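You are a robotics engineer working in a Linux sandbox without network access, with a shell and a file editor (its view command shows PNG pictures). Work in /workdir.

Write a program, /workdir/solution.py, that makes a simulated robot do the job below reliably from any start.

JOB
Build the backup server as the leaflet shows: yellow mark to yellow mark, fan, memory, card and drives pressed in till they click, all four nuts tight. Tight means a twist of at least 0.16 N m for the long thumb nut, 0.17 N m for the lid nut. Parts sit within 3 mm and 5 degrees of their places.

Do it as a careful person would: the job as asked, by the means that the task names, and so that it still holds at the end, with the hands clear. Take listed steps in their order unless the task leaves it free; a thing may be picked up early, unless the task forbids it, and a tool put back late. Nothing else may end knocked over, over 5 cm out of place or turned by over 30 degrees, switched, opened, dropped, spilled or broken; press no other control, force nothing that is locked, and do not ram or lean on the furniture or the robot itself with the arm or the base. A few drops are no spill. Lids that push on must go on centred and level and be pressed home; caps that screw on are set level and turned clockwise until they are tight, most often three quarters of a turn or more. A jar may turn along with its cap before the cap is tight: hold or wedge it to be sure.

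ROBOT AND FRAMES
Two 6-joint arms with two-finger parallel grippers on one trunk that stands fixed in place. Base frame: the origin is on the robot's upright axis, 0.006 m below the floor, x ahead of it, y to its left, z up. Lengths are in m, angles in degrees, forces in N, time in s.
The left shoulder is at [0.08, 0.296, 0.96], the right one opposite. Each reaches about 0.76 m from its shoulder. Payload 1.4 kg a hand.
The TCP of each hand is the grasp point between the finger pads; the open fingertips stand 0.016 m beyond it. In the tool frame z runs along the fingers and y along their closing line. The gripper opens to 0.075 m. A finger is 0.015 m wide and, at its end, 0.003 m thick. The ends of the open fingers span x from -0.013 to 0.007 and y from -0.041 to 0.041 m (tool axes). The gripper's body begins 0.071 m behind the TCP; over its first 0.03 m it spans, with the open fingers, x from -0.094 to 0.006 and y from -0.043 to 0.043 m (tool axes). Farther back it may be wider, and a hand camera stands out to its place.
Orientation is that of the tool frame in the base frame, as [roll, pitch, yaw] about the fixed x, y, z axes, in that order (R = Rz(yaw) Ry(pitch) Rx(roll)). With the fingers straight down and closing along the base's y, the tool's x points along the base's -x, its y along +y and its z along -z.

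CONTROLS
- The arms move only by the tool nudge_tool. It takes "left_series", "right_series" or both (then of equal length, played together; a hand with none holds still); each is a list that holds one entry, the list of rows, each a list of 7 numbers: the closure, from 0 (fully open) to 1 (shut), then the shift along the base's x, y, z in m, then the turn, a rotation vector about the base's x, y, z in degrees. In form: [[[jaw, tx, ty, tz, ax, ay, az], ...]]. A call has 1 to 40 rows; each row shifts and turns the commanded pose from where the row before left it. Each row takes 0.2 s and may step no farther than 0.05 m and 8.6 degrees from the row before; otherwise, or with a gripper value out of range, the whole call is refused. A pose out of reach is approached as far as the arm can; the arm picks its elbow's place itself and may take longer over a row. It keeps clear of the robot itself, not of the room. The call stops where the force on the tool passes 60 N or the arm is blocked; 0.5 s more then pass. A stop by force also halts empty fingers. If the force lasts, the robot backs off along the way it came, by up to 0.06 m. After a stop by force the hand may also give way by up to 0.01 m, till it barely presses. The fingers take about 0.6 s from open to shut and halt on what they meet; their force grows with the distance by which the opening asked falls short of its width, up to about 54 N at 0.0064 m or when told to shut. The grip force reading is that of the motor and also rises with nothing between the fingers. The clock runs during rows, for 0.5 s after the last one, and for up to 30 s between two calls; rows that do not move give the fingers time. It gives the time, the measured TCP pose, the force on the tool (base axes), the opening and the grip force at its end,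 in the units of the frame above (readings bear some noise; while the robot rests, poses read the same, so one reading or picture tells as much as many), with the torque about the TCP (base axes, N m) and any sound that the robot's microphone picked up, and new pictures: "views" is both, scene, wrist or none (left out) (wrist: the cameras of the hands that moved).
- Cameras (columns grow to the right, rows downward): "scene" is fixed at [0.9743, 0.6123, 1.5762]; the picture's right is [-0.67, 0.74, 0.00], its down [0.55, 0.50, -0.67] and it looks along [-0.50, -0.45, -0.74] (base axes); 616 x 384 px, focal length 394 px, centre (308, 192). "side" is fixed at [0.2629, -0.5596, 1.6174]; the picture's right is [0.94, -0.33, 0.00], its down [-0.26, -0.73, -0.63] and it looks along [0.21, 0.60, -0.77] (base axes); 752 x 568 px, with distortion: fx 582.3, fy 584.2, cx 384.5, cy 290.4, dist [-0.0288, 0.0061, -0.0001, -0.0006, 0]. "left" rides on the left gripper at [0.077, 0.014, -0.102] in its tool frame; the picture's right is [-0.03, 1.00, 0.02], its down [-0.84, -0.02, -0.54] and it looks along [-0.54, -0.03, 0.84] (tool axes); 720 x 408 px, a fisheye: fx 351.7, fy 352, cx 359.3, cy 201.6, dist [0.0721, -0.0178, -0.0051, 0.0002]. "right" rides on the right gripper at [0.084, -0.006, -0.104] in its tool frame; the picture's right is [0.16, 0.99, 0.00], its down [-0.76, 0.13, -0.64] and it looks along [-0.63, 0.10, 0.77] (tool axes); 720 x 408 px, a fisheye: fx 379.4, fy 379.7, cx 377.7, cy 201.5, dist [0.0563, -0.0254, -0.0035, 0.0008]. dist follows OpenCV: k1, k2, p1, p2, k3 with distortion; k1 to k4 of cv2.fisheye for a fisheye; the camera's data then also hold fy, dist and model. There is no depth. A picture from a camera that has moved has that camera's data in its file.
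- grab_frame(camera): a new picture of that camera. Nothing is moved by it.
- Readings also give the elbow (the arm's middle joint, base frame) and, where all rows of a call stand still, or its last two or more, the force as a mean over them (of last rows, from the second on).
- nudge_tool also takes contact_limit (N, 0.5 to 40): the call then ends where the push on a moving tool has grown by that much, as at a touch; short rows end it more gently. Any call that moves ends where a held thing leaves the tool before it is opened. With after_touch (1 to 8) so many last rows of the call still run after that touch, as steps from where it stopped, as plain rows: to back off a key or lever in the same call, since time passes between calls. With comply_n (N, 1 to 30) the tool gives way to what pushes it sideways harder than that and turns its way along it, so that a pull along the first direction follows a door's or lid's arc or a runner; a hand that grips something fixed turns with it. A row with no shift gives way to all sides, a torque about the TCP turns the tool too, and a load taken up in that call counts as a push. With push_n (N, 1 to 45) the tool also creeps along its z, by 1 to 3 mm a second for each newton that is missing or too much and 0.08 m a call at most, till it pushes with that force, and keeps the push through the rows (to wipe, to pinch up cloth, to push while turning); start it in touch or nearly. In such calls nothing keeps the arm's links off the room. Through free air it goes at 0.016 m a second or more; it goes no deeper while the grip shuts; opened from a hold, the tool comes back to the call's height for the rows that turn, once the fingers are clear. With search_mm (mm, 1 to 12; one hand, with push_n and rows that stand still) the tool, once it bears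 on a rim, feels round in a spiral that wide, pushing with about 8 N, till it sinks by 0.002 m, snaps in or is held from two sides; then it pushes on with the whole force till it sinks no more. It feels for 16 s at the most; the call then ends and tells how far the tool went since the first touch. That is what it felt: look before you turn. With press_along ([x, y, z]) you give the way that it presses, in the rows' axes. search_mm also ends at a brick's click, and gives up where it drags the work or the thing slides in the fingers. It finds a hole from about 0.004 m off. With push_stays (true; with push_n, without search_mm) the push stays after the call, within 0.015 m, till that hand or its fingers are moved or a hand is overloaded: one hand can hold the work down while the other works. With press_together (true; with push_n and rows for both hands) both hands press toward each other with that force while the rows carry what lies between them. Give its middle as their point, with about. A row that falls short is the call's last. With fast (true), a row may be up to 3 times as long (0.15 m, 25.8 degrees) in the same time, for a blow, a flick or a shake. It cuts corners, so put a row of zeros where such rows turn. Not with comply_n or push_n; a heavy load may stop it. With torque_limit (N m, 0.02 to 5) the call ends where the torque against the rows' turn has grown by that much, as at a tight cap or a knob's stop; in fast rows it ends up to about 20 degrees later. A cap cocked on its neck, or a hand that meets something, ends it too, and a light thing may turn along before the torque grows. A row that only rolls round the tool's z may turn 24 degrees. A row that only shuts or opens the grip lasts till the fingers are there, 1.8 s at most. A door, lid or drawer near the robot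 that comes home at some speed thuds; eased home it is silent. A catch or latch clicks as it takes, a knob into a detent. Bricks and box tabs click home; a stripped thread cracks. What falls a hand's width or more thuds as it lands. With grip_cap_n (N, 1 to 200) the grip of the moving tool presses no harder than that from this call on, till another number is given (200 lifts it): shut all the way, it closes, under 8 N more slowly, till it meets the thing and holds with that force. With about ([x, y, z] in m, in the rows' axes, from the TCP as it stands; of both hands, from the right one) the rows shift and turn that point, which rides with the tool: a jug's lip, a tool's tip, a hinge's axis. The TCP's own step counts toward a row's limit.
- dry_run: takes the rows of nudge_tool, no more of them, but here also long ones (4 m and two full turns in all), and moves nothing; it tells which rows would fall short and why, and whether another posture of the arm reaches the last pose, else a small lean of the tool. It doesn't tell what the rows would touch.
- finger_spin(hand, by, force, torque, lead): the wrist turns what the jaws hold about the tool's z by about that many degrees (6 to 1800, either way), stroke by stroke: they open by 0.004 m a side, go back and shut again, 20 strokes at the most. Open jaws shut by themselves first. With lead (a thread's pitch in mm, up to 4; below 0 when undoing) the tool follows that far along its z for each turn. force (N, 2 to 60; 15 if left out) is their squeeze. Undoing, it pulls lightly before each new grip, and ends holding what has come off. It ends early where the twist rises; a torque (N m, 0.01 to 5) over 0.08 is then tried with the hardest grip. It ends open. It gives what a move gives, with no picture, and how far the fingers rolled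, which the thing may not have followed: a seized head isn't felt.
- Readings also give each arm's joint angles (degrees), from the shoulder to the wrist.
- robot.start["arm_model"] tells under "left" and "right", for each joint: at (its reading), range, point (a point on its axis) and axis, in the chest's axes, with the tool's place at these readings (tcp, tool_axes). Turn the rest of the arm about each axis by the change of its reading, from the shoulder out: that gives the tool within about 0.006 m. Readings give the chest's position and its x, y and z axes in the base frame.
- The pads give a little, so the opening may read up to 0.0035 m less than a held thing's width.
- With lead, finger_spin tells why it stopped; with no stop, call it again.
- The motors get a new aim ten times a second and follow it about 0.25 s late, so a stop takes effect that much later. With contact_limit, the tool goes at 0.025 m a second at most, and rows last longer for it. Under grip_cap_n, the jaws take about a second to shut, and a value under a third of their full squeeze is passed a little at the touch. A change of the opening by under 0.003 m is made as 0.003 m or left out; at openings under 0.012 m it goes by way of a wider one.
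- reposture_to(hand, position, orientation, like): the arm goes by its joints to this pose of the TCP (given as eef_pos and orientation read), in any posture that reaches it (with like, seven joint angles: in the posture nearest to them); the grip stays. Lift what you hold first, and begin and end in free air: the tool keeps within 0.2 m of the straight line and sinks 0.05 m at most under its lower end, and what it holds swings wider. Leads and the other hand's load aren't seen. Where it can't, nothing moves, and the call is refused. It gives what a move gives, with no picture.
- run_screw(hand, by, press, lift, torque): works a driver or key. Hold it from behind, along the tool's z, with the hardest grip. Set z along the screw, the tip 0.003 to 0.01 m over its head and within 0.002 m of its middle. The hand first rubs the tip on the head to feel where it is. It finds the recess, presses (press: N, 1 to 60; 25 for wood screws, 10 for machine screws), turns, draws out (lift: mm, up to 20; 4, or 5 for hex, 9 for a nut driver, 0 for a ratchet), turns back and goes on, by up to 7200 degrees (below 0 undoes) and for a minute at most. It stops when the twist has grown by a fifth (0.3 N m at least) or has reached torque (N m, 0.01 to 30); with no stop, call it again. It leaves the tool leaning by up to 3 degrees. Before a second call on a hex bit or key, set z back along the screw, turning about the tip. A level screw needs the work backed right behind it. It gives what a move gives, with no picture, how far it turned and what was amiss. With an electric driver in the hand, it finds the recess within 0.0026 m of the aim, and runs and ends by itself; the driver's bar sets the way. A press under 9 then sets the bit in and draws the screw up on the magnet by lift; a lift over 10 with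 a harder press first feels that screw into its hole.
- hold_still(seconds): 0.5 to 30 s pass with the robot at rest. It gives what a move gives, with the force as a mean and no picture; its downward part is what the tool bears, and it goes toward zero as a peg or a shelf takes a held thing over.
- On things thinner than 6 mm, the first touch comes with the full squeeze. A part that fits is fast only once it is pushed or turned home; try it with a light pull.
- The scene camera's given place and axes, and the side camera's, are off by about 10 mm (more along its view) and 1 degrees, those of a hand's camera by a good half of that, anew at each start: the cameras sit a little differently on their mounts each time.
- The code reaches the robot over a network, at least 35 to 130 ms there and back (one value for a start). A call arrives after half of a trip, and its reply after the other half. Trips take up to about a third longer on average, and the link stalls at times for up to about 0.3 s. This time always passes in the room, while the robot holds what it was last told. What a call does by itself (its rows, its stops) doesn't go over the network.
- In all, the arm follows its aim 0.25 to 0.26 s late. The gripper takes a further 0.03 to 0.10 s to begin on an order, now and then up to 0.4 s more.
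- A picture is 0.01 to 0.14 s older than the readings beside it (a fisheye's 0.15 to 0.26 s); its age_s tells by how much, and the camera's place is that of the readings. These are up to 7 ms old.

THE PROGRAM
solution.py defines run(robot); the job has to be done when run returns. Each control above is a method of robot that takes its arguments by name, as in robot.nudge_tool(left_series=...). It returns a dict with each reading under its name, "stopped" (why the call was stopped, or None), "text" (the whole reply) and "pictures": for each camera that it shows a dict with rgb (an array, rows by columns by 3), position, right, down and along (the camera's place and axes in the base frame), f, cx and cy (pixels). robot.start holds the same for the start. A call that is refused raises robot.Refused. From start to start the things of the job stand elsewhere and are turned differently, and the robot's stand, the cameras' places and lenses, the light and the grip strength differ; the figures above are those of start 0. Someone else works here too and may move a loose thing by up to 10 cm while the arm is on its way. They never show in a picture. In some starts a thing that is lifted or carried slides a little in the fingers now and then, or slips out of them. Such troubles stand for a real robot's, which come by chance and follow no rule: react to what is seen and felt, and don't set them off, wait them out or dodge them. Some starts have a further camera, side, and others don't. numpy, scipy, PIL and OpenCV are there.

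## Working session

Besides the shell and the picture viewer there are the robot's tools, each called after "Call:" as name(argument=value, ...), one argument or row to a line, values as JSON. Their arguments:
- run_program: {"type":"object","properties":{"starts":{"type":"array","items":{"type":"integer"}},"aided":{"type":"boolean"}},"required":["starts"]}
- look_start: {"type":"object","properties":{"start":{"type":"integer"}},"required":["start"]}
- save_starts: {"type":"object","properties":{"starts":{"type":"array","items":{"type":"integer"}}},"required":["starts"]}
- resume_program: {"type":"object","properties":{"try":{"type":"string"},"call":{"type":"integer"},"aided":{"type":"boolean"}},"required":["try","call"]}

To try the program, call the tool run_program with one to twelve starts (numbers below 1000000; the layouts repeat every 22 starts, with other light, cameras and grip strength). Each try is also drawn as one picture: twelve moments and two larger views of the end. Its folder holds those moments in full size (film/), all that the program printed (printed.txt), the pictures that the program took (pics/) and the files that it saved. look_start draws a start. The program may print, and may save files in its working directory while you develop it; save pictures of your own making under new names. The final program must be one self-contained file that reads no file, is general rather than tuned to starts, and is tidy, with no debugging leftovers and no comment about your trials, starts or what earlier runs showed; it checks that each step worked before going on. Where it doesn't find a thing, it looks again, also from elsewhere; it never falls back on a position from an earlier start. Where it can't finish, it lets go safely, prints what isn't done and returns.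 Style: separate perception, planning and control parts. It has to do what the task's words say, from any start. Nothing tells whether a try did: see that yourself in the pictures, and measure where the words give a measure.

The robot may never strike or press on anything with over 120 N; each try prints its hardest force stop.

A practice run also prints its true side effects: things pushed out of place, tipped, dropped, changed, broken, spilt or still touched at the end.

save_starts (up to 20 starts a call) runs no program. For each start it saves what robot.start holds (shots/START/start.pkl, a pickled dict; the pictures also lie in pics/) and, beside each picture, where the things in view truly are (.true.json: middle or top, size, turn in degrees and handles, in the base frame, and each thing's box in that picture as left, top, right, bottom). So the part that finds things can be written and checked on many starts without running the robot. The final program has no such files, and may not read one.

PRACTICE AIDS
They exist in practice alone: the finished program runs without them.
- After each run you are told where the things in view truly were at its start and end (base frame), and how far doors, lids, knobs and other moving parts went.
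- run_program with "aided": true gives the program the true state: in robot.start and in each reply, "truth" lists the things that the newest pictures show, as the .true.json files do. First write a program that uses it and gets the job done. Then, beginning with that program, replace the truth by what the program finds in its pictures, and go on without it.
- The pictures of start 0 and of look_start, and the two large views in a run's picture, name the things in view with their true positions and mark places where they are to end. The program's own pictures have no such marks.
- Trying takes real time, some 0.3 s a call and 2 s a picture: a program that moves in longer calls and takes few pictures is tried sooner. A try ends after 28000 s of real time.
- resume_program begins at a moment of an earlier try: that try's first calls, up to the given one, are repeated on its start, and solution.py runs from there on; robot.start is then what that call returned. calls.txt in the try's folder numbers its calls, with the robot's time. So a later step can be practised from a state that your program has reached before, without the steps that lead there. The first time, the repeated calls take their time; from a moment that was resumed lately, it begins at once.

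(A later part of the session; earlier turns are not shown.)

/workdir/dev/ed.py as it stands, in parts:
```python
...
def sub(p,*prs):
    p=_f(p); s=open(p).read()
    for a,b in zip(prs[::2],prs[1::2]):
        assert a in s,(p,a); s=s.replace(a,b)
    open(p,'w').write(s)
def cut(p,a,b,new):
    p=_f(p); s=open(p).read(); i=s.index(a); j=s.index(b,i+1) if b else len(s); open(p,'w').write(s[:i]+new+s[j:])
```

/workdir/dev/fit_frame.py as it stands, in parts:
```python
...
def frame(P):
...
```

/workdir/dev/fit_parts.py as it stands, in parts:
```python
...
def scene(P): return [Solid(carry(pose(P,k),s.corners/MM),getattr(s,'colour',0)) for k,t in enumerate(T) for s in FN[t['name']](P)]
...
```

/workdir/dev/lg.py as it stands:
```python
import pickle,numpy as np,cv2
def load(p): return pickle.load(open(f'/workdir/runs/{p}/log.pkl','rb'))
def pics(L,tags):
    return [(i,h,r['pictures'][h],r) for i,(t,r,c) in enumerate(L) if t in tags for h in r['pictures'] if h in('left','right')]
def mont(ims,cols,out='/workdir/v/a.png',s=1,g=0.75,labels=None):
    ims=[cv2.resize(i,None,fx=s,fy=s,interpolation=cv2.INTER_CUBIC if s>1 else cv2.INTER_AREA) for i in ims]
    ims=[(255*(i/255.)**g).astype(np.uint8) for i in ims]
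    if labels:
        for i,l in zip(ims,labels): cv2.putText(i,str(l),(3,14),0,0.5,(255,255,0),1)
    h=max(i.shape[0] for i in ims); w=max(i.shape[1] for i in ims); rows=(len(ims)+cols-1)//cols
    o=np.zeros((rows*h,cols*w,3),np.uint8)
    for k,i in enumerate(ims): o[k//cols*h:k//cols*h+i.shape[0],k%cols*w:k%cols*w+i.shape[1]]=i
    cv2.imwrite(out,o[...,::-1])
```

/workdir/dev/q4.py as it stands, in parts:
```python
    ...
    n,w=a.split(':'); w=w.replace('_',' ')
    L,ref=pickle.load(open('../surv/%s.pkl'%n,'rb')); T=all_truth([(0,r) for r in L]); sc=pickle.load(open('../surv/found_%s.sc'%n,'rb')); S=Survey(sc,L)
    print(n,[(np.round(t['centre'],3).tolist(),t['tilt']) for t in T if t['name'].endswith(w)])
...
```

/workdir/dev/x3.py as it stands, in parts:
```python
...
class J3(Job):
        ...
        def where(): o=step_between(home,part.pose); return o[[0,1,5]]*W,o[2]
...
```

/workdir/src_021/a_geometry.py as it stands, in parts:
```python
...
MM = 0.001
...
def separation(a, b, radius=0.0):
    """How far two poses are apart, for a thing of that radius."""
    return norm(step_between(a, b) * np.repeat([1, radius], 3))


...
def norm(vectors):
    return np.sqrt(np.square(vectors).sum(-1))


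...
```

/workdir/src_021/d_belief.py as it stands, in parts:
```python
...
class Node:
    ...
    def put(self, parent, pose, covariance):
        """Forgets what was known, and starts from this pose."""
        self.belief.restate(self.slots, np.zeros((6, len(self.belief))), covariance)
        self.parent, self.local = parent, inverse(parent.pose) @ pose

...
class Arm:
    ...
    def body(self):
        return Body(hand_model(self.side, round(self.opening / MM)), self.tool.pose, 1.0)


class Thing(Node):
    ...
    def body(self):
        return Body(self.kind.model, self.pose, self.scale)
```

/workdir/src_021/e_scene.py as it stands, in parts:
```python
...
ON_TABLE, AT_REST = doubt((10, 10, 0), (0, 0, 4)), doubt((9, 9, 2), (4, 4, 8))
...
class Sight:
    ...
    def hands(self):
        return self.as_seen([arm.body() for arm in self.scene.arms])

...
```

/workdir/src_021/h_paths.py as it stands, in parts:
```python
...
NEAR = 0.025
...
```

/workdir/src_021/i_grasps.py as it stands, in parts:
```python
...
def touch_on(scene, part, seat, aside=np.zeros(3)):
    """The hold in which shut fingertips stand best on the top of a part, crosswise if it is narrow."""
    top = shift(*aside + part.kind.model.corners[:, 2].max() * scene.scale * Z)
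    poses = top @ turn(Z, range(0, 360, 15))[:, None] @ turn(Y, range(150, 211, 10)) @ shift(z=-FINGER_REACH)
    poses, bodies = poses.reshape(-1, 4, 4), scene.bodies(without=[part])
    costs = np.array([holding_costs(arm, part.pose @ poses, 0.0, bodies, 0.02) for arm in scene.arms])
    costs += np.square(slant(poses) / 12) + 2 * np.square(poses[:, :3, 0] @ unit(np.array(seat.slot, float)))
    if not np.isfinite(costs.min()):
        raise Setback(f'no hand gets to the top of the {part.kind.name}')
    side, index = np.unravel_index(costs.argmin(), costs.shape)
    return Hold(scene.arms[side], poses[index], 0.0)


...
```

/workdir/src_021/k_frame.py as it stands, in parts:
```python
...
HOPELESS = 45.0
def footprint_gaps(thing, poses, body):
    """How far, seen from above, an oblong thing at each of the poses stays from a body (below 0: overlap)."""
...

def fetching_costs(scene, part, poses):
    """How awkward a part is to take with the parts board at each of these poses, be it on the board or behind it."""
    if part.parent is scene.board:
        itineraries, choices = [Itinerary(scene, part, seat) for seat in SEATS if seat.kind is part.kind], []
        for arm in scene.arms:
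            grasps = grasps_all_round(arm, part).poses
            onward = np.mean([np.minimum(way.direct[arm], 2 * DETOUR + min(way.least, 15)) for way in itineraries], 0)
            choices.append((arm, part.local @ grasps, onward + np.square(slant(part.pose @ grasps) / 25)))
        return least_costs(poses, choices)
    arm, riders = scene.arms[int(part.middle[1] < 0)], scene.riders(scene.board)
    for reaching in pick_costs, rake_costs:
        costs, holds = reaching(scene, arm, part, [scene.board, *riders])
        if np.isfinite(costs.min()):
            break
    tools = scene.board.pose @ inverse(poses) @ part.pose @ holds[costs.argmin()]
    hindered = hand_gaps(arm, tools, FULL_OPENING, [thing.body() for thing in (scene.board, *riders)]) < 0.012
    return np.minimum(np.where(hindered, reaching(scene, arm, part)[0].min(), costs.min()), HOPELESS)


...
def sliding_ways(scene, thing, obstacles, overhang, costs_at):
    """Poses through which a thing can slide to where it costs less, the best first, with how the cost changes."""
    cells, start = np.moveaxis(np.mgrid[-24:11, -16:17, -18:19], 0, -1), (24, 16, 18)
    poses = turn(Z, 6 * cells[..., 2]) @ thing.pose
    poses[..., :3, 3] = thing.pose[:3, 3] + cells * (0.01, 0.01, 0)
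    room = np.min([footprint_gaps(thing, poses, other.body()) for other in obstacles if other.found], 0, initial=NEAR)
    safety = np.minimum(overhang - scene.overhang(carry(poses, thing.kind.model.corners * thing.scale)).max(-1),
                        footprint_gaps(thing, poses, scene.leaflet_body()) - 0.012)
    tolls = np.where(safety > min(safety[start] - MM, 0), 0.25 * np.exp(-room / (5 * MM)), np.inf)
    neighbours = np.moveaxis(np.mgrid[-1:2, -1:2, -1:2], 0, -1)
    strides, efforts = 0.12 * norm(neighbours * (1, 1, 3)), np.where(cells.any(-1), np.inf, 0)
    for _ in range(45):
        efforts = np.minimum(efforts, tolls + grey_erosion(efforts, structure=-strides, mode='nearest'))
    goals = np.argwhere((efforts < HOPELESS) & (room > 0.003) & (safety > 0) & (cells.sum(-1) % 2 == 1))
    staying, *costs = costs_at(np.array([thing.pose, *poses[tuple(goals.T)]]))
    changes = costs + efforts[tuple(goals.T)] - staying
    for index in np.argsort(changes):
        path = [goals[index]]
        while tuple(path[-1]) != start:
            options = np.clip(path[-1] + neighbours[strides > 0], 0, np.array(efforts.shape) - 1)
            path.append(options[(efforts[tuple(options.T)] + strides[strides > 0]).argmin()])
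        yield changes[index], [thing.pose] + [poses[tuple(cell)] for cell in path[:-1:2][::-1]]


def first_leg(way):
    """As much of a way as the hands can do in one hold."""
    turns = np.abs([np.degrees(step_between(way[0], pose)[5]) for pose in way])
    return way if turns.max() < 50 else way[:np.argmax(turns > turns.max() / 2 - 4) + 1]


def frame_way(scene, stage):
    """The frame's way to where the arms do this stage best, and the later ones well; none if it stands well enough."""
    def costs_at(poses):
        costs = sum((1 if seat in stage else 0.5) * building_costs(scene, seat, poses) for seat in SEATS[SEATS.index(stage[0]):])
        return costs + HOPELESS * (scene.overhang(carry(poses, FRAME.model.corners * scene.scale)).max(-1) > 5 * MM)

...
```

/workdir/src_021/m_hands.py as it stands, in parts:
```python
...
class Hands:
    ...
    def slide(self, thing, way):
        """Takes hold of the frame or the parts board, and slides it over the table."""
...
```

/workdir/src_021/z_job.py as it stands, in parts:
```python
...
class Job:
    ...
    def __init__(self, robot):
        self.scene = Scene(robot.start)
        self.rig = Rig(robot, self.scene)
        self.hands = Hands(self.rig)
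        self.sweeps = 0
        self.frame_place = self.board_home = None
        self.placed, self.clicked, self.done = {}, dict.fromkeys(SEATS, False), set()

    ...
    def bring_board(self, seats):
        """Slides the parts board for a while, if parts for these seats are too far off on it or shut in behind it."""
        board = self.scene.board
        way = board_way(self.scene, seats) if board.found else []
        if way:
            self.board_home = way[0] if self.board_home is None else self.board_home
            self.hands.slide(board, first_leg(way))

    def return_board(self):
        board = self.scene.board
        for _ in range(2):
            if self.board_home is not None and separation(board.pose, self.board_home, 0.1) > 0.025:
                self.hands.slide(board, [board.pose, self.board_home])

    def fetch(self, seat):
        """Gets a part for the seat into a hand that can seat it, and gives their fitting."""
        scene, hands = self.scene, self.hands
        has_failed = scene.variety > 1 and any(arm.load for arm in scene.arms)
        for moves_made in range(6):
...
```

View /workdir/v/a.png

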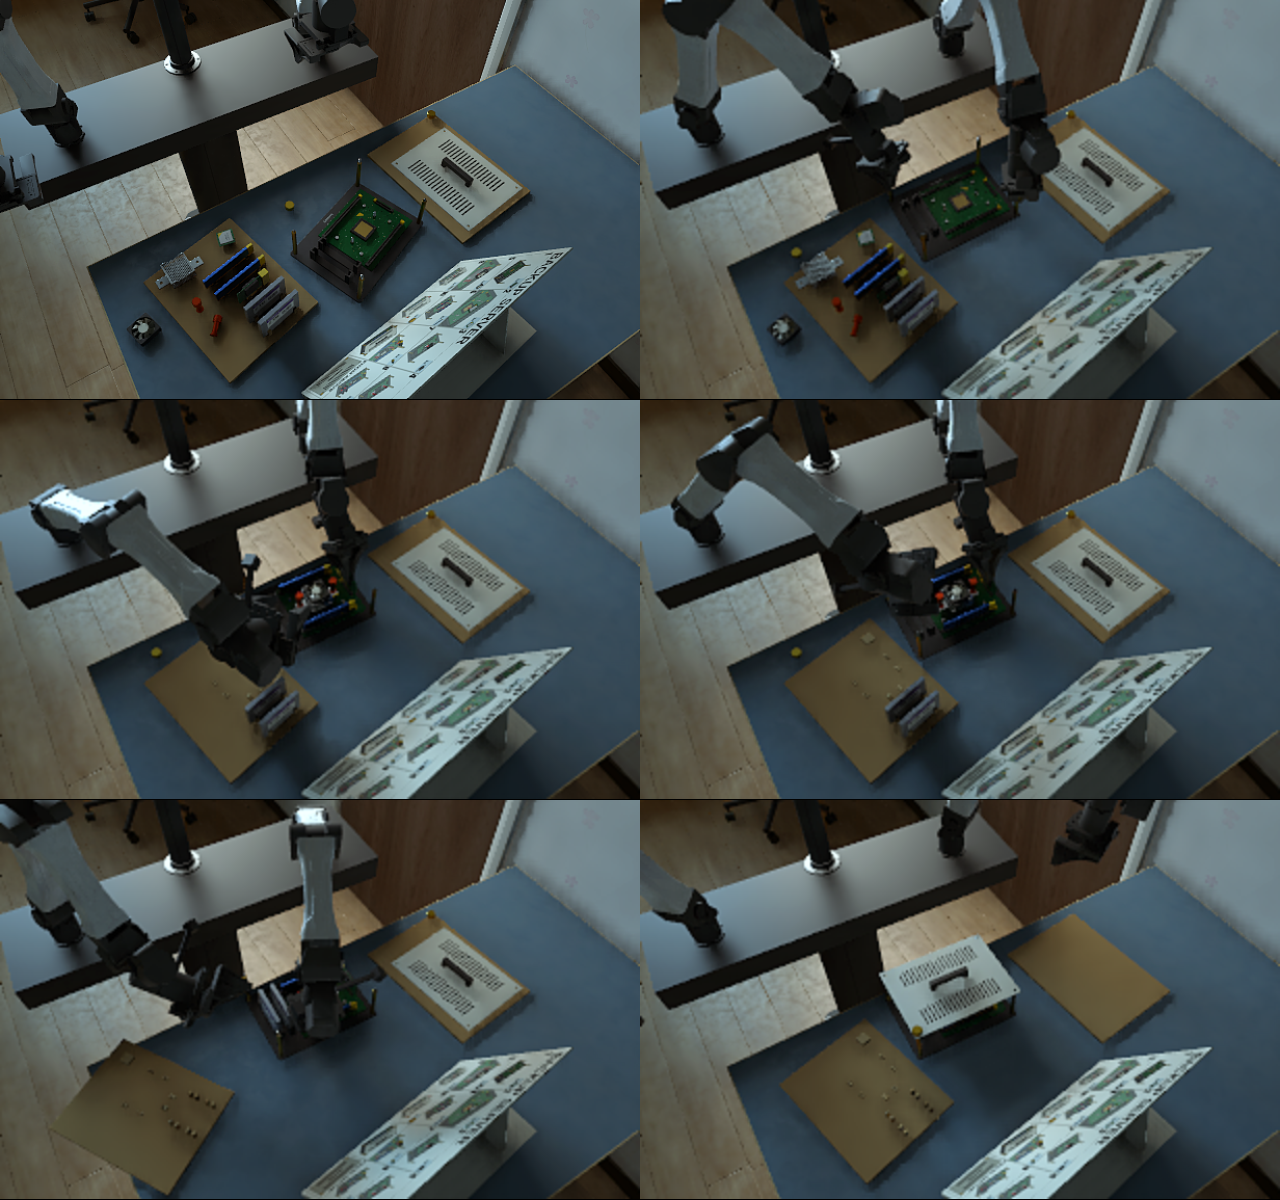

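```bash
cd /workdir/dev && cat ed.py | head -30; cat stub.py; cat x6.py; grep -n "board_home" *.py | head; grep -n "def separation" -A8 ../src/a_geometry.py
```

```text
import glob
def _f(p): return glob.glob('/workdir/src/%s_*.py'%p)[0] if len(p)<3 else p
def sub(p,*prs):
    p=_f(p); s=open(p).read()
    for a,b in zip(prs[::2],prs[1::2]):
        assert a in s,(p,a); s=s.replace(a,b)
    open(p,'w').write(s)
def cut(p,a,b,new):
    p=_f(p); s=open(p).read(); i=s.index(a); j=s.index(b,i+1) if b else len(s); open(p,'w').write(s[:i]+new+s[j:])
import sys; sys.path.insert(0,'/workdir/dev')
from x6 import run
import e2
exec(compile(open('/workdir/dev/logs.py').read(),'logs.py','exec'),e2.__dict__)
from e2 import *
def run(robot):
    try: e2.run(LogRobot(robot))
    except Exception: say(traceback.format_exc()); print(traceback.format_exc()[-300:])
def build(s):
    D.job=s; s.find(s.scene.things,2)
    for stage in STAGES:
        s.persist(s.bring_frame,stage,tries=3)
        if stage in (SLOTS,BAYS): s.persist(s.bring_board,stage,tries=2)
        for n,seat in enumerate(stage+SLOTS*(stage is BAYS)):
            k=SEATS.index(seat)
            if D.t>3200 or (k in(2,3,4) and SEATS[1] not in s.done) or (k>10 and SEATS[10] not in s.done) or (n>=len(stage) and seat not in s.done): continue
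            if not s.persist(s.install,seat,tries=4):
                with suppress(Setback): s.empty_hands()
                for a in s.scene.arms:
                    if a.load:
                        with suppress(Setback): s.hands.park(a)
                        a.load.parent=None; a.load=None; s.rig.open(a)
        if stage is not SLOTS: s.persist(s.return_board,tries=2)
Job.build=build
t7.py:15:    D.width=th.kind.pinches[0].width*MM; O.append(('FRAME %.2f,%.2f,%.0f'%(*way[-1][:2,3],heading(way[-1][:,0]))) if th.kind is FRAME else 'BOARD %d,%d,%d'%tuple(sb(way[0],way[-1])[[0,1,5]]) if way[-1] is not D.j.board_home else 'back'); go()
t7.py:16:    if way[-1] is not D.j.board_home: pickle.dump(s.scene,open(D.f.replace('found','drag'),'wb'))
tmp.py:47:                if self.board_home is not None:
tmp.py:48:                    scene.board.put(scene.table, self.board_home, ON_TABLE)
63:def separation(a, b, radius=0.0):
64-    """How far two poses are apart, for a thing of that radius."""
65-    return norm(step_between(a, b) * np.repeat([1, radius], 3))
66-
67-
68-def steps_through(poses):
69-    return np.array([step_between(a, b) for a, b in zip(poses, poses[1:])])
70-
71-
```

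```bash
cd /workdir/dev && cat t7.py; cat e2.py; cat logs.py
```

```text
# whole job on a kinematic fake, from found scenes
from e2 import *
import e2
exec(open('logs.py').read().split('D.o=[]')[0])
O=[]; say=lambda *a:None
def g(h): return '%s(%.0f,%.0f)'%(h.arm.name[0],slant(h.pose),1e3*norm(carry(h.pose,FINGERTIPS)[:2]))
Rig.look=lambda s,a,t,*u:list(t)
Job.look_round=lambda s:O.append('SURVEY')
Scene.lose=lambda s,p:None
@wrap(Hands,'reach_for')
def _(s,go,hold,part):
    D.width=hold.width; l=inverse(hold.pose); w=norm(sb(l,squared(part.kind,l))[3:]); O.append(g(hold)+('w%.0f'%w if w>3 else '')); go()
@wrap(Hands,'slide')
def _(s,go,th,way):
    D.width=th.kind.pinches[0].width*MM; O.append(('FRAME %.2f,%.2f,%.0f'%(*way[-1][:2,3],heading(way[-1][:,0]))) if th.kind is FRAME else 'BOARD %d,%d,%d'%tuple(sb(way[0],way[-1])[[0,1,5]]) if way[-1] is not D.j.board_home else 'back'); go()
    if way[-1] is not D.j.board_home: pickle.dump(s.scene,open(D.f.replace('found','drag'),'wb'))
@wrap(Hands,'set_down')
def _(s,go,arm,rest):
    p=arm.load; O.append('dn' if rest[2,2]>.5 else 'LAY'); go(); p.put(p.parent,rest,doubt(1,1))
@wrap(Job,'pick_for')
def _(s,go,seat):
    b=pickle.dumps(s.scene)
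    try: go()
    except Setback:
        f='/workdir/surv/fail_%s_%d.sc'%(D.f[-6:-3],SEATS.index(seat))
        if not s.scene.variety: open(f,'wb').write(b)
        raise
@wrap(Hands,'rake')
def _(s,go,p):
    a=p.middle; go(); O.append('RAKE %s %s'%(((p.middle-a)*1e3).round()[:2],[round(slant(x.tool.pose)) for x in s.scene.arms]))
@wrap(Hands,'hand_over')
def _(s,go,*a): O.append('=>'); go()
@wrap(Itinerary,'from_hold')
def _(s,go,h,*a):
    r=go()
    if r.action=='seat' and r.cost>6: O.append('c%.0f'%r.cost)
    return r
@wrap(Hands,'watch')
def _(s,go,*a):
    r=go()
    if not r: O.append('NOWATCH')
    return r
def rd(s):
    s.come_on(); s.hands.withdraw(s.arm)
    if np.ptp(s.angles)<140 or slant(s.hold.pose)>17: O.append('sp%d/%.0f'%(np.ptp(s.angles),slant(s.hold.pose)))
    return True
Spanner.run_down=rd
Fitting.sink=Fitting.lay=lambda s:s.rig.lead({s.arm:[s.tool_at(offset(),0)]})
Fitting.rub=lambda s,*a:s.sink(); 
def po(s,*a): s.rig.clicked=True
Fitting.press_in=po
Hands.press_on=po
_p=print
def print(*a): O.append(' '.join(a).replace('Setback: ','!!')[:70])
e2.print=print
def one(f):
    O.clear(); sc=pickle.load(open(f,'rb')); t0=time.process_time(); S0=Scene; e2.Scene=lambda st:sc; rb=FakeRobot(sc); j=Job(rb); e2.Scene=S0
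    D.f=f; D.j=j; P=j.persist
    def persist(step,*a,tries=2):
        n=len(O); P(step,*a,tries=3)
        if step==j.install:
            seat=a[0]; o=O[n:]; del O[n:]
            if len(o)>1 or 'w' in ''.join(o): O.append('|%d:'%SEATS.index(seat)+' '.join(o))
            for a in sc.arms:
                if a.load: a.load.parent=None; a.load=None; j.rig.open(a)
            if seat not in j.placed: p=[p for p in sc.parts if p.kind is seat.kind and p.parent is not sc.frame][0]; p.put(sc.frame,sc.seat_pose(seat),doubt(1,1)); j.placed[seat]=p; j.clicked[seat]=seat.clicks
        return True
    j.persist=persist
    try:
        sc.false_finds=[]; sc.random=np.random.default_rng(0); sc.variety=0
        Survey.load_board(types.SimpleNamespace(scene=sc)); j.build()
    except Exception: O.append('\n'.join(l for l in traceback.format_exc().split('\n')[-7:] if '^^' not in l))
    return '%s t%.0f cpu%.0f '%(f[-6:-3],rb.t,time.process_time()-t0)+' '.join(O)
if __name__=='__main__':
    from multiprocessing import Pool
    with Pool(2,maxtasksperchild=1) as p:
        for o in p.imap(one,sorted(f for a in sys.argv[1:] for f in glob.glob('/workdir/surv/found_%s.sc'%a))): _p(o,flush=True)
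import sys,glob,os,time; sys.path.insert(0,'/workdir/dev')
os.environ.setdefault('OPENBLAS_NUM_THREADS','1')
from lg import *
cv2.setNumThreads(1)
for _f in sorted(glob.glob('/workdir/src/*.py')): exec(compile(open(_f).read(),_f,'exec'))
np.set_printoptions(precision=2,suppress=True,linewidth=200)
exec(open('/workdir/dev/aid.py').read())
exec(compile(open('/workdir/dev/harness.py').read(),'harness.py','exec'))
SURV=sorted((int(d.split('start')[1])%22,d.split('/')[-1]) for d in glob.glob('/workdir/runs/00[67]_start*'))
# dev logging by wrapping
def wrap(cls,name):
    def deco(f):
        old=getattr(cls,name); setattr(cls,name,lambda s,*a,**k:f(s,lambda:old(s,*a,**k),*a,**k))
    return deco
D.o=[]; D.bear=[]; D.pics=True
def short(th): return th.kind.name.split()[-1][:5]
@wrap(Sight,'believe')
def _(s,go,node,f,*a,**k):
    if isinstance(node,Thing): D.o.append('%s:%s %.2f/%d d%.1f'%(s.arm.name[0],short(node),f.score,f.count,norm(sb(s.relative(node,1)[0],f.pose)[:3])))
    return go()
@wrap(Rig,'sights')
def _(s,go,arms):
    D.sights=go(); pickle.dump(s.scene,open('sc_%d.pkl'%D.n,'wb')); return D.sights
@wrap(Rig,'look')
def _(s,go,arms,things,*a):
    D.o=[]; r=go(); say('  #%d look'%D.n,*D.o,*['MISS '+short(t) for t in things if t not in r])
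    for si in D.sights: cv2.imwrite('o_%d%s.jpg'%(D.n,si.arm.name[0]),overlay(si,[t for t in things if t.found],k=2)[...,::-1])
    return r
def mmdeg(o): return np.r_[o[:3]*1e3,np.degrees(o[3:])].round(1)
def true_off(sc,part,seat):
    try: return (true_rel(sc,part)-np.r_[seat.place,0,0]).round(1)
    except Exception: return None
def flush():
    if D.bear:
        with open('rub.txt','a') as f: print('#%d'%D.n,'\n',np.array2string(np.array(D.bear).round(1).T,max_line_width=400),file=f)
        say('     strokes',len(D.bear),'z',' '.join('%.1f'%b[2] for b in D.bear)); D.bear=[]
@wrap(Fitting,'look')
def _(s,go):
    flush(); b=mmdeg(s.offset()); r=go(); say('     was',b[:3],'est',mmdeg(s.offset()),'true',true_off(s.scene,s.part,s.seat)); return r
@wrap(Fitting,'bear')
def _(s,go,aim,force):
    go(); D.bear.append(np.r_[mmdeg(s.offset()),aim[:2]*1e3,force[:2],s.arm.force[2]])
@wrap(Hands,'watch')
def _(s,go,arm,points,*a):
    t=time.process_time(); r=go(); e=arm.camera.pose[:3,3]-points.mean(0); o=s.scene.other(arm).camera.pose[:3,3]-points.mean(0)
    say('  vantage',r,'el %.0f d %.2f apart %.0f cpu %.1f'%(90-angle_between(e,Z),norm(e),angle_between(e,o),time.process_time()-t)); return r
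@wrap(Hands,'grip')
def _(s,go,hold,part):
    say('  miss',sb(part.pose@hold.pose,hold.arm.tool.pose).round(1)); go(); say('  width %.1f/%.1f'%(hold.arm.opening*1e3,hold.width*1e3),D.last[hold.arm.name+'_gripper_force'])
@wrap(Rig,'lead')
def _(s,go,paths,stride=0,force=np.zeros(3),*a,**k):
    r=go()
    if norm(force)>8:
        for arm,p in paths.items(): say('     press',force[2],sb(p[-1],arm.tool.pose).round(1),arm.force)
    return r
@wrap(Spanner,'twist')
def _(s,go,angles,push,**k):
    T0=s.arm.torque[2]; r=go(); say('     twist %.0f'%np.ptp(angles),'T %.2f>%.2f'%(T0,r),'lag',sb(s.tool_at(angles[-1]),s.arm.tool.pose).round(1),'h %.1f'%(s.height*1e3),'grip',D.last[s.arm.name+'_gripper_force'],'t',D.t,'F',s.arm.force); return r
_print=print
def print(*a,**k):
    if k: return _print(*a,**k)
    flush(); say('!! #%d'%D.n,*a)
    if isinstance(sys.exc_info()[1],ValueError): say('!! TRACE',traceback.format_exc())
    if not a[0].startswith('Setback'): _print(*a)
def gs(h): return '%s(lean %.0f off %.0f wedge %.0f)'%(h.arm.name[0],slant(h.pose),1e3*norm(carry(h.pose,FINGERTIPS)[:2]),90-angle_between(h.pose[:3,1],Z))
def true_err(sc,th):
    try:
        f=[t for t in D.truth if t['name']=='server frame'][0]; G=true_poses(f,FRAME,f['size'][0]/.26)[0]@inverse(sc.frame.pose); m=carry(G,th.middle)
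        t=min((t for t in D.truth if t['name'].endswith(th.kind.name)),key=lambda t:norm(m-t['centre'])); return round(1e3*norm((m-t['centre'])[:2])),round(angle_between(th.pose[:3,2],Z)),t['tilt']
    except Exception: return 999,0,0
@wrap(Job,'look_round')
def _(s,go):
    go(); E={t:true_err(s.scene,t) if t.found else None for t in s.scene.things}; say('* survey #%d scale %.3f'%(D.n,s.scene.scale),*['%s:%s'%(short(t),e) for t,e in E.items() if not e or e[0]>12 or abs(e[1]-e[2])>9]); checkpoint(s,'survey')
@wrap(Job,'persist')
def _(s,go,step,*a,**k):
    i=step==s.install; n=SEATS.index(a[0]) if i else step.__name__; say('* STEP' if i else '  step',n,a[0].kind.name if i else ''); r=go(); checkpoint(s,'p%s'%n); return r
@wrap(Job,'inspect')
def _(s,go,seat,arms,**k):
    p=s.placed[seat]
    try: go()
    finally:
        if seat in s.placed: say('* => %s est %.1f %.1f %.1f'%(short(p),*np.array(s.errors(seat,p))*(1e3,1e3,1)),'true',true_off(s.scene,p,seat),'click',s.clicked[seat])
@wrap(Hands,'pick')
def _(s,go,hold,part): say('* pick #%d'%D.n,short(part),gs(hold),'slant %.0f'%slant(part.pose@hold.pose)); go(); say('  in hand',sb(inverse(hold.pose),part.local).round(1))
@wrap(Hands,'lift')
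def _(s,go,arm,rock):
    z=arm.tool.pose[2,3]; r=go(); say('  lift' if r else '!! STUCK',rock,'%.0f'%((arm.tool.pose[2,3]-z)*1e3)); return r
@wrap(Rig,'shut')
def _(s,go,arm,f):
    if f<2: say('!! REGRIP #%d'%D.n)
    go()
@wrap(Hands,'rake')
def _(s,go,p):
    a=p.middle; say('* rake #%d'%D.n,short(p)); go(); say('* raked',((p.middle-a)*1e3).round()[:2],true_err(s.scene,p))
@wrap(Hands,'hand_over')
def _(s,go,arm,t): say('* hand over #%d'%D.n,gs(t)); go(); say('  in hand',sb(inverse(t.pose),t.arm.load.local).round(1))
@wrap(Hands,'set_down')
def _(s,go,arm,rest): p=arm.load; go(); say('* set down #%d'%D.n,rest[:3,3],'off',sb(rest,p.pose)[:3].round(),true_err(s.scene,p))
@wrap(Hands,'slide')
def _(s,go,th,way): go(); say('* slid #%d'%D.n,short(th),*[np.r_[p[:2,3],heading(p[:,0])] for p in(way[0],way[-1])],'off',sb(way[-1],th.pose).round()[[0,1,5]])
@wrap(Hands,'press_on')
def _(s,go,*a): r=go(); say('  pressed #%d'%D.n,s.rig.clicked,'hindered'*r); return r
@wrap(Fitting,'come_over')
def _(s,go): go(); checkpoint((D.job,s),'ov%d'%SEATS.index(s.seat))
@wrap(Job,'build')
def _(s,go): D.job=s; go()
FAST=eval(open('/workdir/dev/fast.txt').read())
@wrap(Job,'screw_down')
def _(s,go,seat):
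    if SEATS.index(seat) not in FAST: go()
@wrap(Job,'is_home')
def _(s,go,seat): return go() or SEATS.index(seat) in FAST
```

```bash
cd /workdir/dev && PYTHONPATH=. python - <<'E'
from ed import *
sub('k','''    """Poses through which a thing can slide to where it costs less, the best first, with how the cost changes."""
''','''    """Poses through which a thing can slide to where it costs less, the best first, with how the cost changes.

    It may brush against the large things, but keeps off the small parts, the leaflet and the table's edge."""
''',
'''    room = np.min([footprint_gaps(thing, poses, other.body()) for other in obstacles if other.found], 0, initial=NEAR)
''','',
'''    tolls = np.where(safety > min(safety[start] - MM, 0), 0.25 * np.exp(-room / (5 * MM)), np.inf)
''','''    allowed, room = safety > min(safety[start] - MM, 0), NEAR
    for other in (other for other in obstacles if other.found):
        gap = footprint_gaps(thing, poses, other.body())
        room = np.minimum(room, gap)
        if other in scene.parts and other is not scene.lid:
            allowed &= gap > min(gap[start] - MM, 0.025)
    tolls = np.where(allowed, 0.25 * np.exp(-room / (5 * MM)), np.inf)
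''',
'''    def costs_at(poses):
        upheaval = 15 * norm((poses - board.pose)[:, :3, 3]) + 6 * norm((poses - board.pose)[:, :3, 0])
''','''    outwards = scene.edge[:3, 1] * np.sign((board.middle - scene.frame.middle) @ scene.edge[:3, 1])

    def costs_at(poses):
        turning, moving = (poses - board.pose)[:, :3, 0], (poses - board.pose)[:, :3, 3]
        upheaval = 15 * norm(moving) + 6 * norm(turning) + HOPELESS * (moving @ outwards > 0.08)
''',
'''for arm in scene.arms]

    outwards''','''for arm in scene.arms]
    outwards''')
sub('z','''        self.frame_place = self.board_home = None
''','''        self.frame_place, self.board_trail = None, []
''','''                if self.board_home is not None:
                    scene.board.put(scene.table, self.board_home, ON_TABLE)
''','''                if self.board_trail:
                    scene.board.put(scene.table, self.board_trail[0], ON_TABLE)
''','''            self.board_home = way[0] if self.board_home is None else self.board_home
''','''            self.board_trail += first_leg(way)
''')
cut('z','    def return_board','    def fetch','''    def return_board(self):
        """Slides the parts board back the way it came."""
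        board, trail = self.scene.board, self.board_trail
        for _ in range(3 if trail else 0):
            distances = [separation(board.pose, pose, 0.1) for pose in trail]
            if distances[0] > 0.025:
                self.hands.slide(board, first_leg([board.pose, *trail[max(np.argmin(distances) - 1, 0)::-1]]))
        del trail[1:]

''')
sub('t7.py',"way[-1] is not D.j.board_home","not (D.j.board_trail and way[-1] is D.j.board_trail[0])")
E
ls ../surv/found_* | tr '\n' ' ' | sed 's/..\/surv\/found_//g'; time python t7.py a00 a02 a05 a13 a14 a20
```

```text
a00.sc a01.sc a02.sc a03.sc a04.sc a05.sc a06.sc a07.sc a08.sc a09.sc a10.sc a11.sc a12.sc a13.sc a14.sc a15.sc a16.sc a17.sc a18.sc a19.sc a20.sc a21.sc b01.sc b03.sc b08.sc b09.sc b11.sc b15.sc b32.sc b41.sc a00 t669 cpu36 l(0,0) dn FRAME 0.42,0.10,-92 |3:r(70,7) LAY r(50,4) c10 BOARD -120,-10,-11 back |11:l(20,2) sp135/25
a02 t836 cpu45 r(0,0) dn FRAME 0.51,-0.07,137 |2:r(80,5) LAY r(45,5) c6 |3:r(50,5) c8 sp135/25 FRAME 0.47,-0.05,143 BOARD -10,-29,17 back l(30,3) dn FRAME 0.53,-0.03,179 FRAME 0.51,-0.00,-145 |10:l(46,30)w8 c8 |12:l(30,3) sp135/25
a05 t703 cpu39 FRAME 0.43,0.08,-5 |1:r(42,5)w25 |2:r(50,5) dn r(20,2) |3:r(90,7) LAY r(45,5) c7 BOARD -99,10,0 |7:r(90,33) => l(20,2) |9:r(45,3) c7 back |11:l(20,2) sp120/25
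a13 t713 cpu48 l(0,0) dn FRAME 0.40,-0.02,-84 |3:r(100,5) LAY r(50,5) dn r(0,0) |4:!!no processor fan was within reach. BOARD -80,-10,0 r(47,15)w11 c12 back BOARD -49,0,0 back
a14 t690 cpu38 SURVEY SURVEY FRAME 0.46,-0.14,124 |1:SURVEY !!no heat sink was within reach. SURVEY !!no heat sink was within reach. SURVEY SURVEY !!no heat sink was within reach. |3:r(90,7) LAY r(50,5) dn r(0,0) |4:r(8,1)w8 BOARD -29,-70,5 back |10:l(47,28)w16 c6 |12:!!no lid nut was within reach. RAKE [-66.  26.] [49, 0] l(45,4) dn r(30,3) sp105/34
a20 t670 cpu28 FRAME 0.46,0.14,179 |3:r(100,7) LAY l(45,5) c7 |4:r(46,16)w8 dn l(0,0) BOARD -80,-9,-23 |7:l(40,9) c9 back |12:l(20,2) sp105/25
real	2m2.658s
user	3m51.683s
sys	0m2.617s
```

```bash
cd /workdir && cp -r src src_022 && cp dev/stub.py solution.py && cat dev/fast.txt
```

```text
()
```

Call:
run_program(
  starts=[157,158,160,161,162,163],
  aided=true,
)

```text
start 157: the program ran to its end; ended at 1931 s after 1246 calls; force stops 0; side effects: none; picture: runs/022_start157/film.png
truly, at the start (base frame, m): server frame middle [0.542, 0.057, 0.794], turned -68.0 degrees; processor middle [0.402, -0.137, 0.759], turned -172.0 degrees; heat sink middle [0.375, -0.3, 0.761], turned 80.0 degrees; server lid middle [0.527, 0.359, 0.764], turned -171.0 degrees; long thumb nut middle [0.445, -0.3, 0.769], turned 126.0 degrees; long thumb nut middle [0.538, -0.285, 0.757], turned -115.0 degrees; processor fan middle [0.655, -0.374, 0.749], turned -71.0 degrees; memory module middle [0.464, -0.185, 0.765], turned -91.0 degrees; memory module middle [0.502, -0.185, 0.765], turned -91.0 degrees; network card middle [0.54, -0.185, 0.775], turned 179.0 degrees; backup drive middle [0.58, -0.186, 0.782], turned -1.0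 degrees; backup drive middle [0.619, -0.187, 0.782], turned -1.0 degrees; lid nut middle [0.305, 0.348, 0.75], turned -91.0 degrees; lid nut middle [0.32, 0.152, 0.75], turned 14.0 degrees; lid board middle [0.502, 0.346, 0.746], turned -84.0 degrees; server parts board middle [0.502, -0.218, 0.755], turned -91.0 degrees
truly, at the end (base frame, m): server frame middle [0.391, 0.03, 0.794], turned -86.0 degrees; processor middle [0.39, 0.049, 0.761], turned -86.0 degrees; heat sink middle [0.39, 0.048, 0.775], turned 93.0 degrees; server lid middle [0.392, 0.029, 0.846], turned 94.0 degrees; long thumb nut middle [0.393, 0.007, 0.786], turned -43.0 degrees; long thumb nut middle [0.387, 0.09, 0.787], turned -154.0 degrees; processor fan middle [0.39, 0.048, 0.79], turned 3.0 degrees; memory module middle [0.444, 0.052, 0.771], turned -86.0 degrees; memory module middle [0.334, 0.045, 0.771], turned -86.0 degrees; network card middle [0.385, 0.126, 0.781], turned -86.0 degrees; backup drive middle [0.396, -0.037, 0.786], turned -86.0 degrees; backup drive middle [0.397, -0.065, 0.786], turned 94.0 degrees; lid nut middle [0.301, 0.137, 0.843], turned -4.0 degrees; lid nut middle [0.481, -0.077, 0.843], turned -92.0 degrees; lid board middle [0.502, 0.346, 0.746], turned -84.0 degrees; server parts board middle [0.493, -0.212, 0.755], turned -91.0 degrees
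The server is built.

start 158: the program ran to its end; ended at 2508 s after 1471 calls; force stops 0; side effects: sv ram0 on the floor; picture: runs/022_start158/film.png
truly, at the start (base frame, m): server frame middle [0.558, 0.068, 0.803], turned -71.0 degrees; processor middle [0.445, -0.148, 0.766], turned 151.0 degrees; heat sink middle [0.489, -0.395, 0.76], turned 175.0 degrees; server lid middle [0.483, 0.402, 0.771], turned 34.0 degrees; long thumb nut middle [0.5, -0.33, 0.777], turned -113.0 degrees; long thumb nut middle [0.594, -0.317, 0.764], turned 1.0 degrees; processor fan middle [0.427, -0.28, 0.763], turned 129.0 degrees; memory module middle [0.502, -0.218, 0.772], turned -95.0 degrees; memory module middle [0.548, -0.195, 0.772], turned -94.0 degrees; network card middle [0.588, -0.197, 0.783], turned 176.0 degrees; backup drive middle [0.631, -0.2, 0.791], turned -4.0 degrees; backup drive middle [0.673, -0.203, 0.791], turned -4.0 degrees; lid nut middle [0.384, 0.122, 0.756], turned -165.0 degrees; lid nut middle [0.339, 0.068, 0.756], turned 5.0 degrees; lid board middle [0.498, 0.358, 0.752], turned -78.0 degrees; server parts board middle [0.547, -0.23, 0.762], turned -94.0 degrees
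truly, at the end (base frame, m): server frame middle [0.486, 0.073, 0.803], turned 28.0 degrees; processor middle [0.468, 0.064, 0.768], turned 28.0 degrees; heat sink middle [0.469, 0.065, 0.782], turned 27.0 degrees; server lid middle [0.486, 0.072, 0.859], turned 28.0 degrees; long thumb nut middle [0.429, 0.043, 0.795], turned -73.0 degrees; memory module middle [-0.15, -0.496, 0.011], turned -170.0 degrees; memory module middle [0.44, 0.117, 0.778], turned 28.0 degrees; network card middle [0.396, 0.025, 0.789], turned 28.0 degrees; backup drive middle [0.55, 0.107, 0.795], turned 28.0 degrees; backup drive middle [0.576, 0.121, 0.795], turned -152.0 degrees; lid nut middle [0.551, 0.207, 0.856], turned -92.0 degrees; lid nut middle [0.421, -0.061, 0.856], turned -62.0 degrees; lid board middle [0.498, 0.358, 0.752], turned -78.0 degrees; door lever middle [0.071, 0.782, 1.028], turned to -0.0 degrees (shut 0.0, open 40.0); server parts board middle [0.525, -0.228, 0.762], turned -95.0 degrees
truly, parts that move: door lever turns from 0 (shut) to 40 (open) degrees: -0 at the start, -0 to -0 on the way, -0 at the end
Not done: memory module.

start 160: the program ran to its end; ended at 2251 s after 1399 calls; force stops 0; side effects: sv net on the floor; picture: runs/022_start160/film.png
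truly, at the start (base frame, m): server frame middle [0.431, 0.157, 0.79], turned -9.0 degrees; processor middle [0.361, -0.078, 0.754], turned -8.0 degrees; heat sink middle [0.272, -0.198, 0.754], turned -60.0 degrees; server lid middle [0.521, 0.471, 0.76], turned -176.0 degrees; long thumb nut middle [0.395, -0.26, 0.765], turned 125.0 degrees; long thumb nut middle [0.446, -0.247, 0.752], turned 5.0 degrees; processor fan middle [0.644, -0.195, 0.744], turned -125.0 degrees; memory module middle [0.415, -0.129, 0.76], turned -100.0 degrees; memory module middle [0.454, -0.135, 0.76], turned -100.0 degrees; network card middle [0.501, -0.14, 0.771], turned 175.0 degrees; backup drive middle [0.534, -0.15, 0.778], turned -10.0 degrees; backup drive middle [0.574, -0.157, 0.778], turned -10.0 degrees; lid nut middle [0.368, 0.499, 0.753], turned 29.0 degrees; lid nut middle [0.306, 0.39, 0.745], turned -35.0 degrees; server parts board middle [0.449, -0.169, 0.75], turned -100.0 degrees; lid board middle [0.506, 0.417, 0.741], turned -87.0 degrees
truly, at the end (base frame, m): server frame middle [0.39, 0.067, 0.79], turned -9.0 degrees; processor middle [0.37, 0.07, 0.756], turned -9.0 degrees; heat sink middle [0.372, 0.07, 0.77], turned 172.0 degrees; server lid middle [0.39, 0.067, 0.845], turned 171.0 degrees; long thumb nut middle [0.413, 0.064, 0.782], turned -168.0 degrees; long thumb nut middle [0.328, 0.077, 0.783], turned 107.0 degrees; processor fan middle [0.372, 0.07, 0.786], turned 82.0 degrees; memory module middle [0.38, 0.128, 0.766], turned -9.0 degrees; memory module middle [0.361, 0.013, 0.766], turned -9.0 degrees; network card middle [0.435, -0.488, 0.003], turned -121.0 degrees; backup drive middle [0.459, 0.056, 0.782], turned -9.0 degrees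; backup drive middle [0.488, 0.052, 0.782], turned -9.0 degrees; lid nut middle [0.261, 0.001, 0.841], turned -81.0 degrees; lid nut middle [0.519, 0.133, 0.841], turned -129.0 degrees; lid board middle [0.506, 0.417, 0.741], turned -87.0 degrees; server parts board middle [0.445, -0.161, 0.75], turned -100.0 degrees
Not done: network card.

start 161: the program ran to its end; ended at 1891 s after 1113 calls; force stops 0; side effects: none; picture: runs/022_start161/film.png
truly, at the start (base frame, m): server frame middle [0.571, -0.03, 0.795], turned -96.0 degrees; processor middle [0.372, -0.258, 0.756], turned 4.0 degrees; heat sink middle [0.349, -0.419, 0.758], turned -61.0 degrees; server lid middle [0.547, 0.249, 0.76], turned 161.0 degrees; long thumb nut middle [0.541, -0.417, 0.753], turned 103.0 degrees; long thumb nut middle [0.499, -0.418, 0.753], turned 149.0 degrees; processor fan middle [0.654, -0.47, 0.751], turned -108.0 degrees; memory module middle [0.443, -0.309, 0.762], turned -89.0 degrees; memory module middle [0.486, -0.308, 0.762], turned -89.0 degrees; network card middle [0.526, -0.307, 0.774], turned -179.0 degrees; backup drive middle [0.571, -0.307, 0.782], turned 1.0 degrees; backup drive middle [0.616, -0.306, 0.782], turned 1.0 degrees; lid nut middle [0.336, 0.304, 0.745], turned 49.0 degrees; lid nut middle [0.382, 0.01, 0.745], turned -136.0 degrees; lid board middle [0.513, 0.264, 0.74], turned -102.0 degrees; server parts board middle [0.485, -0.345, 0.751], turned -89.0 degrees
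truly, at the end (base frame, m): server frame middle [0.423, -0.062, 0.795], turned -92.0 degrees; processor middle [0.424, -0.041, 0.758], turned -92.0 degrees; heat sink middle [0.425, -0.042, 0.773], turned 88.0 degrees; server lid middle [0.424, -0.063, 0.854], turned 88.0 degrees; long thumb nut middle [0.423, -0.088, 0.786], turned 37.0 degrees; long thumb nut middle [0.425, 0.005, 0.787], turned -3.0 degrees; processor fan middle [0.425, -0.042, 0.79], turned 88.0 degrees; memory module middle [0.487, -0.043, 0.769], turned -91.0 degrees; memory module middle [0.36, -0.039, 0.769], turned -91.0 degrees; network card middle [0.426, 0.045, 0.78], turned -92.0 degrees; backup drive middle [0.421, -0.138, 0.786], turned -91.0 degrees; backup drive middle [0.42, -0.17, 0.786], turned 89.0 degrees; lid nut middle [0.334, 0.067, 0.85], turned 42.0 degrees; lid nut middle [0.513, -0.192, 0.85], turned -107.0 degrees; door lever middle [0.132, 0.729, 1.017], turned to -0.0 degrees (shut 0.0, open 40.0); server parts board middle [0.492, -0.337, 0.751], turned -90.0 degrees
truly, parts that move: door lever turns from 0 (shut) to 40 (open) degrees: -0 at the start, -0 to -0 on the way, -0 at the end
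The server is built.

start 162: the program ran to its end; ended at 2043 s after 1142 calls; force stops 1, the hardest at 60 N; side effects: none; picture: runs/022_start162/film.png
truly, at the start (base frame, m): server frame middle [0.573, 0.031, 0.788], turned 92.0 degrees; processor middle [0.413, -0.171, 0.75], turned -29.0 degrees; heat sink middle [0.36, -0.387, 0.749], turned -160.0 degrees; server lid middle [0.515, 0.296, 0.755], turned -178.0 degrees; long thumb nut middle [0.441, -0.352, 0.761], turned -92.0 degrees; long thumb nut middle [0.528, -0.323, 0.761], turned 12.0 degrees; processor fan middle [0.403, -0.258, 0.747], turned -73.0 degrees; memory module middle [0.475, -0.221, 0.756], turned -97.0 degrees; memory module middle [0.516, -0.226, 0.756], turned -97.0 degrees; network card middle [0.556, -0.23, 0.768], turned 173.0 degrees; backup drive middle [0.599, -0.237, 0.775], turned -7.0 degrees; backup drive middle [0.642, -0.242, 0.775], turned -7.0 degrees; lid nut middle [0.409, 0.101, 0.74], turned -36.0 degrees; lid nut middle [0.423, -0.062, 0.74], turned 116.0 degrees; lid board middle [0.498, 0.3, 0.735], turned -90.0 degrees; server parts board middle [0.51, -0.262, 0.745], turned -97.0 degrees
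truly, at the end (base frame, m): server frame middle [0.421, 0.032, 0.788], turned 93.0 degrees; processor middle [0.422, 0.011, 0.751], turned 93.0 degrees; heat sink middle [0.421, 0.012, 0.767], turned -87.0 degrees; server lid middle [0.421, 0.032, 0.846], turned 93.0 degrees; long thumb nut middle [0.424, -0.035, 0.78], turned 62.0 degrees; long thumb nut middle [0.419, 0.057, 0.779], turned -49.0 degrees; processor fan middle [0.421, 0.012, 0.783], turned 93.0 degrees; memory module middle [0.359, 0.008, 0.762], turned 93.0 degrees; memory module middle [0.482, 0.015, 0.764], turned 93.0 degrees; network card middle [0.426, -0.075, 0.774], turned 93.0 degrees; backup drive middle [0.416, 0.106, 0.78], turned -87.0 degrees; backup drive middle [0.415, 0.137, 0.78], turned -87.0 degrees; lid nut middle [0.595, -0.018, 0.742], turned 63.0 degrees; lid nut middle [0.323, 0.151, 0.842], turned 83.0 degrees; lid board middle [0.498, 0.3, 0.735], turned -90.0 degrees; server parts board middle [0.502, -0.262, 0.745], turned -96.0 degrees
truly, parts that move: door lever turns from 0 (shut) to 40 (open) degrees: -0 at the start, -0 to -0 on the way, -0 at the end
Not done: lid nut.

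start 163: the program ran to its end; ended at 2299 s after 1293 calls; force stops 1, the hardest at 63 N; side effects: sv top0 on the floor; picture: runs/022_start163/film.png
truly, at the start (base frame, m): server frame middle [0.552, -0.025, 0.792], turned 95.0 degrees; processor middle [0.395, -0.219, 0.758], turned 26.0 degrees; heat sink middle [0.407, -0.396, 0.76], turned 74.0 degrees; server lid middle [0.53, 0.28, 0.763], turned -7.0 degrees; long thumb nut middle [0.481, -0.358, 0.768], turned -72.0 degrees; long thumb nut middle [0.515, -0.378, 0.768], turned -165.0 degrees; processor fan middle [0.587, -0.453, 0.748], turned 73.0 degrees; memory module middle [0.462, -0.258, 0.764], turned -83.0 degrees; memory module middle [0.499, -0.253, 0.764], turned -83.0 degrees; network card middle [0.536, -0.248, 0.774], turned -173.0 degrees; backup drive middle [0.575, -0.244, 0.781], turned 7.0 degrees; backup drive middle [0.614, -0.239, 0.781], turned 7.0 degrees; lid nut middle [0.458, 0.119, 0.749], turned -180.0 degrees; lid nut middle [0.411, 0.131, 0.749], turned -82.0 degrees; lid board middle [0.517, 0.28, 0.745], turned -96.0 degrees; server parts board middle [0.504, -0.285, 0.754], turned -83.0 degrees
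truly, at the end (base frame, m): server frame middle [0.391, -0.037, 0.792], turned 96.0 degrees; processor middle [0.393, -0.056, 0.76], turned 96.0 degrees; heat sink middle [0.392, -0.055, 0.773], turned 96.0 degrees; server lid middle [0.391, -0.037, 0.844], turned -84.0 degrees; long thumb nut middle [0.388, -0.015, 0.785], turned 127.0 degrees; long thumb nut middle [0.397, -0.096, 0.785], turned 16.0 degrees; processor fan middle [0.392, -0.055, 0.788], turned -173.0 degrees; memory module middle [0.337, -0.061, 0.77], turned 96.0 degrees; memory module middle [0.448, -0.049, 0.77], turned 96.0 degrees; network card middle [0.401, -0.132, 0.78], turned 97.0 degrees; backup drive middle [0.383, 0.029, 0.785], turned -83.0 degrees; backup drive middle [0.38, 0.057, 0.785], turned -84.0 degrees; lid nut middle [0.186, -0.208, 0.011], turned 31.0 degrees; lid nut middle [0.298, 0.065, 0.841], turned -154.0 degrees; server parts board middle [0.507, -0.274, 0.754], turned -84.0 degrees; lid board middle [0.517, 0.28, 0.745], turned -96.0 degrees
truly, parts that move: door lever turns from 0 (shut) to 40 (open) degrees: -0 at the start, -0 to -0 on the way, -0 at the end
Not done: lid nut.
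```

```bash
cd /workdir/dev && cat dg.sh && sh dg.sh 022 158 160
```

```text
r=$1; shift
for s in "$@"; do echo "=== $s"; grep -E '^(\* (STEP|slid|survey)|!!)' ../runs/${r}_start$s/say.txt | sed -E 's/Setback: //; s/^\* STEP ([0-9]+).*/S\1/; s/ scale [0-9.]+//; s/^\* //; s/ off .*//; s/\[ +/[/g; s/  +/ /g; s/ the / /g' | cut -c1-75 | tr '\n' ';' ; echo; done
=== 158
survey #16;slid #100 frame [0.55 0.06 -72.04] [0.42 0.04 -84.04];slid #126 frame [0.42 0.04 -82.67] [0.41 0.03 -88.67];S0;S1;S2;S3;!! #504 fingers do not get round long thumb nut.;S4;S5;!! REGRIP #787;!! #816 memory module does not come over its seat.;S6;!! #897 memory module has been moved.;!! STUCK 0 18;!! REGRIP #913;!! #918 memory module does not come to lie right in a hand.;survey #937;!! #937 memory module does not come to lie right in a hand.;!! #938 memory module does not come to lie right in a hand.;S7;slid #1052 board [0.52 -0.24 -95.89] [0.43 -0.26 -95.89];S8;S9;S5;S7;slid #1155 board [0.44 -0.26 -93.86] [0.52 -0.24 -95.89];slid #1180 frame [0.41 0.03 -87.69] [0.48 0.06 -45.69];slid #1208 frame [0.48 0.06 -46.75] [0.47 0.06 -4.75];slid #1235 frame [0.47 0.06 -6.32] [0.47 0.07 29.68];S10;S11;S12;!! #1471 Not done: memory module.;
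=== 160
survey #16;slid #47 frame [0.45 0.15 -10.66] [0.41 0.06 -10.66];S0;!! #78 stopped in row 2 (right hand): held thing left tool.;S1;S2;S3;S4;!! #509 processor fan is no longer where it was.;survey #530 nut:None;slid #636 board [0.46 -0.18 -101.64] [0.47 -0.21 -83.64];S5;S6;!! #805 memory module does not go into its slot.;S7;!! #858 network card has been moved.;!! #877 fingers have missed network card.;survey #897;!! #914 fingers have missed network card.;survey #934;!! STUCK 0 19;!! REGRIP #951;!! #958 network card does not come to lie right in a hand.;slid #980 board [0.46 -0.21 -83.71] [0.43 -0.21 -83.71];S8;S9;S5;S6;slid #1114 board [0.44 -0.21 -83.52] [0.46 -0.18 -101.64];S10;S11;S12;!! #1399 Not done: network card.;
```

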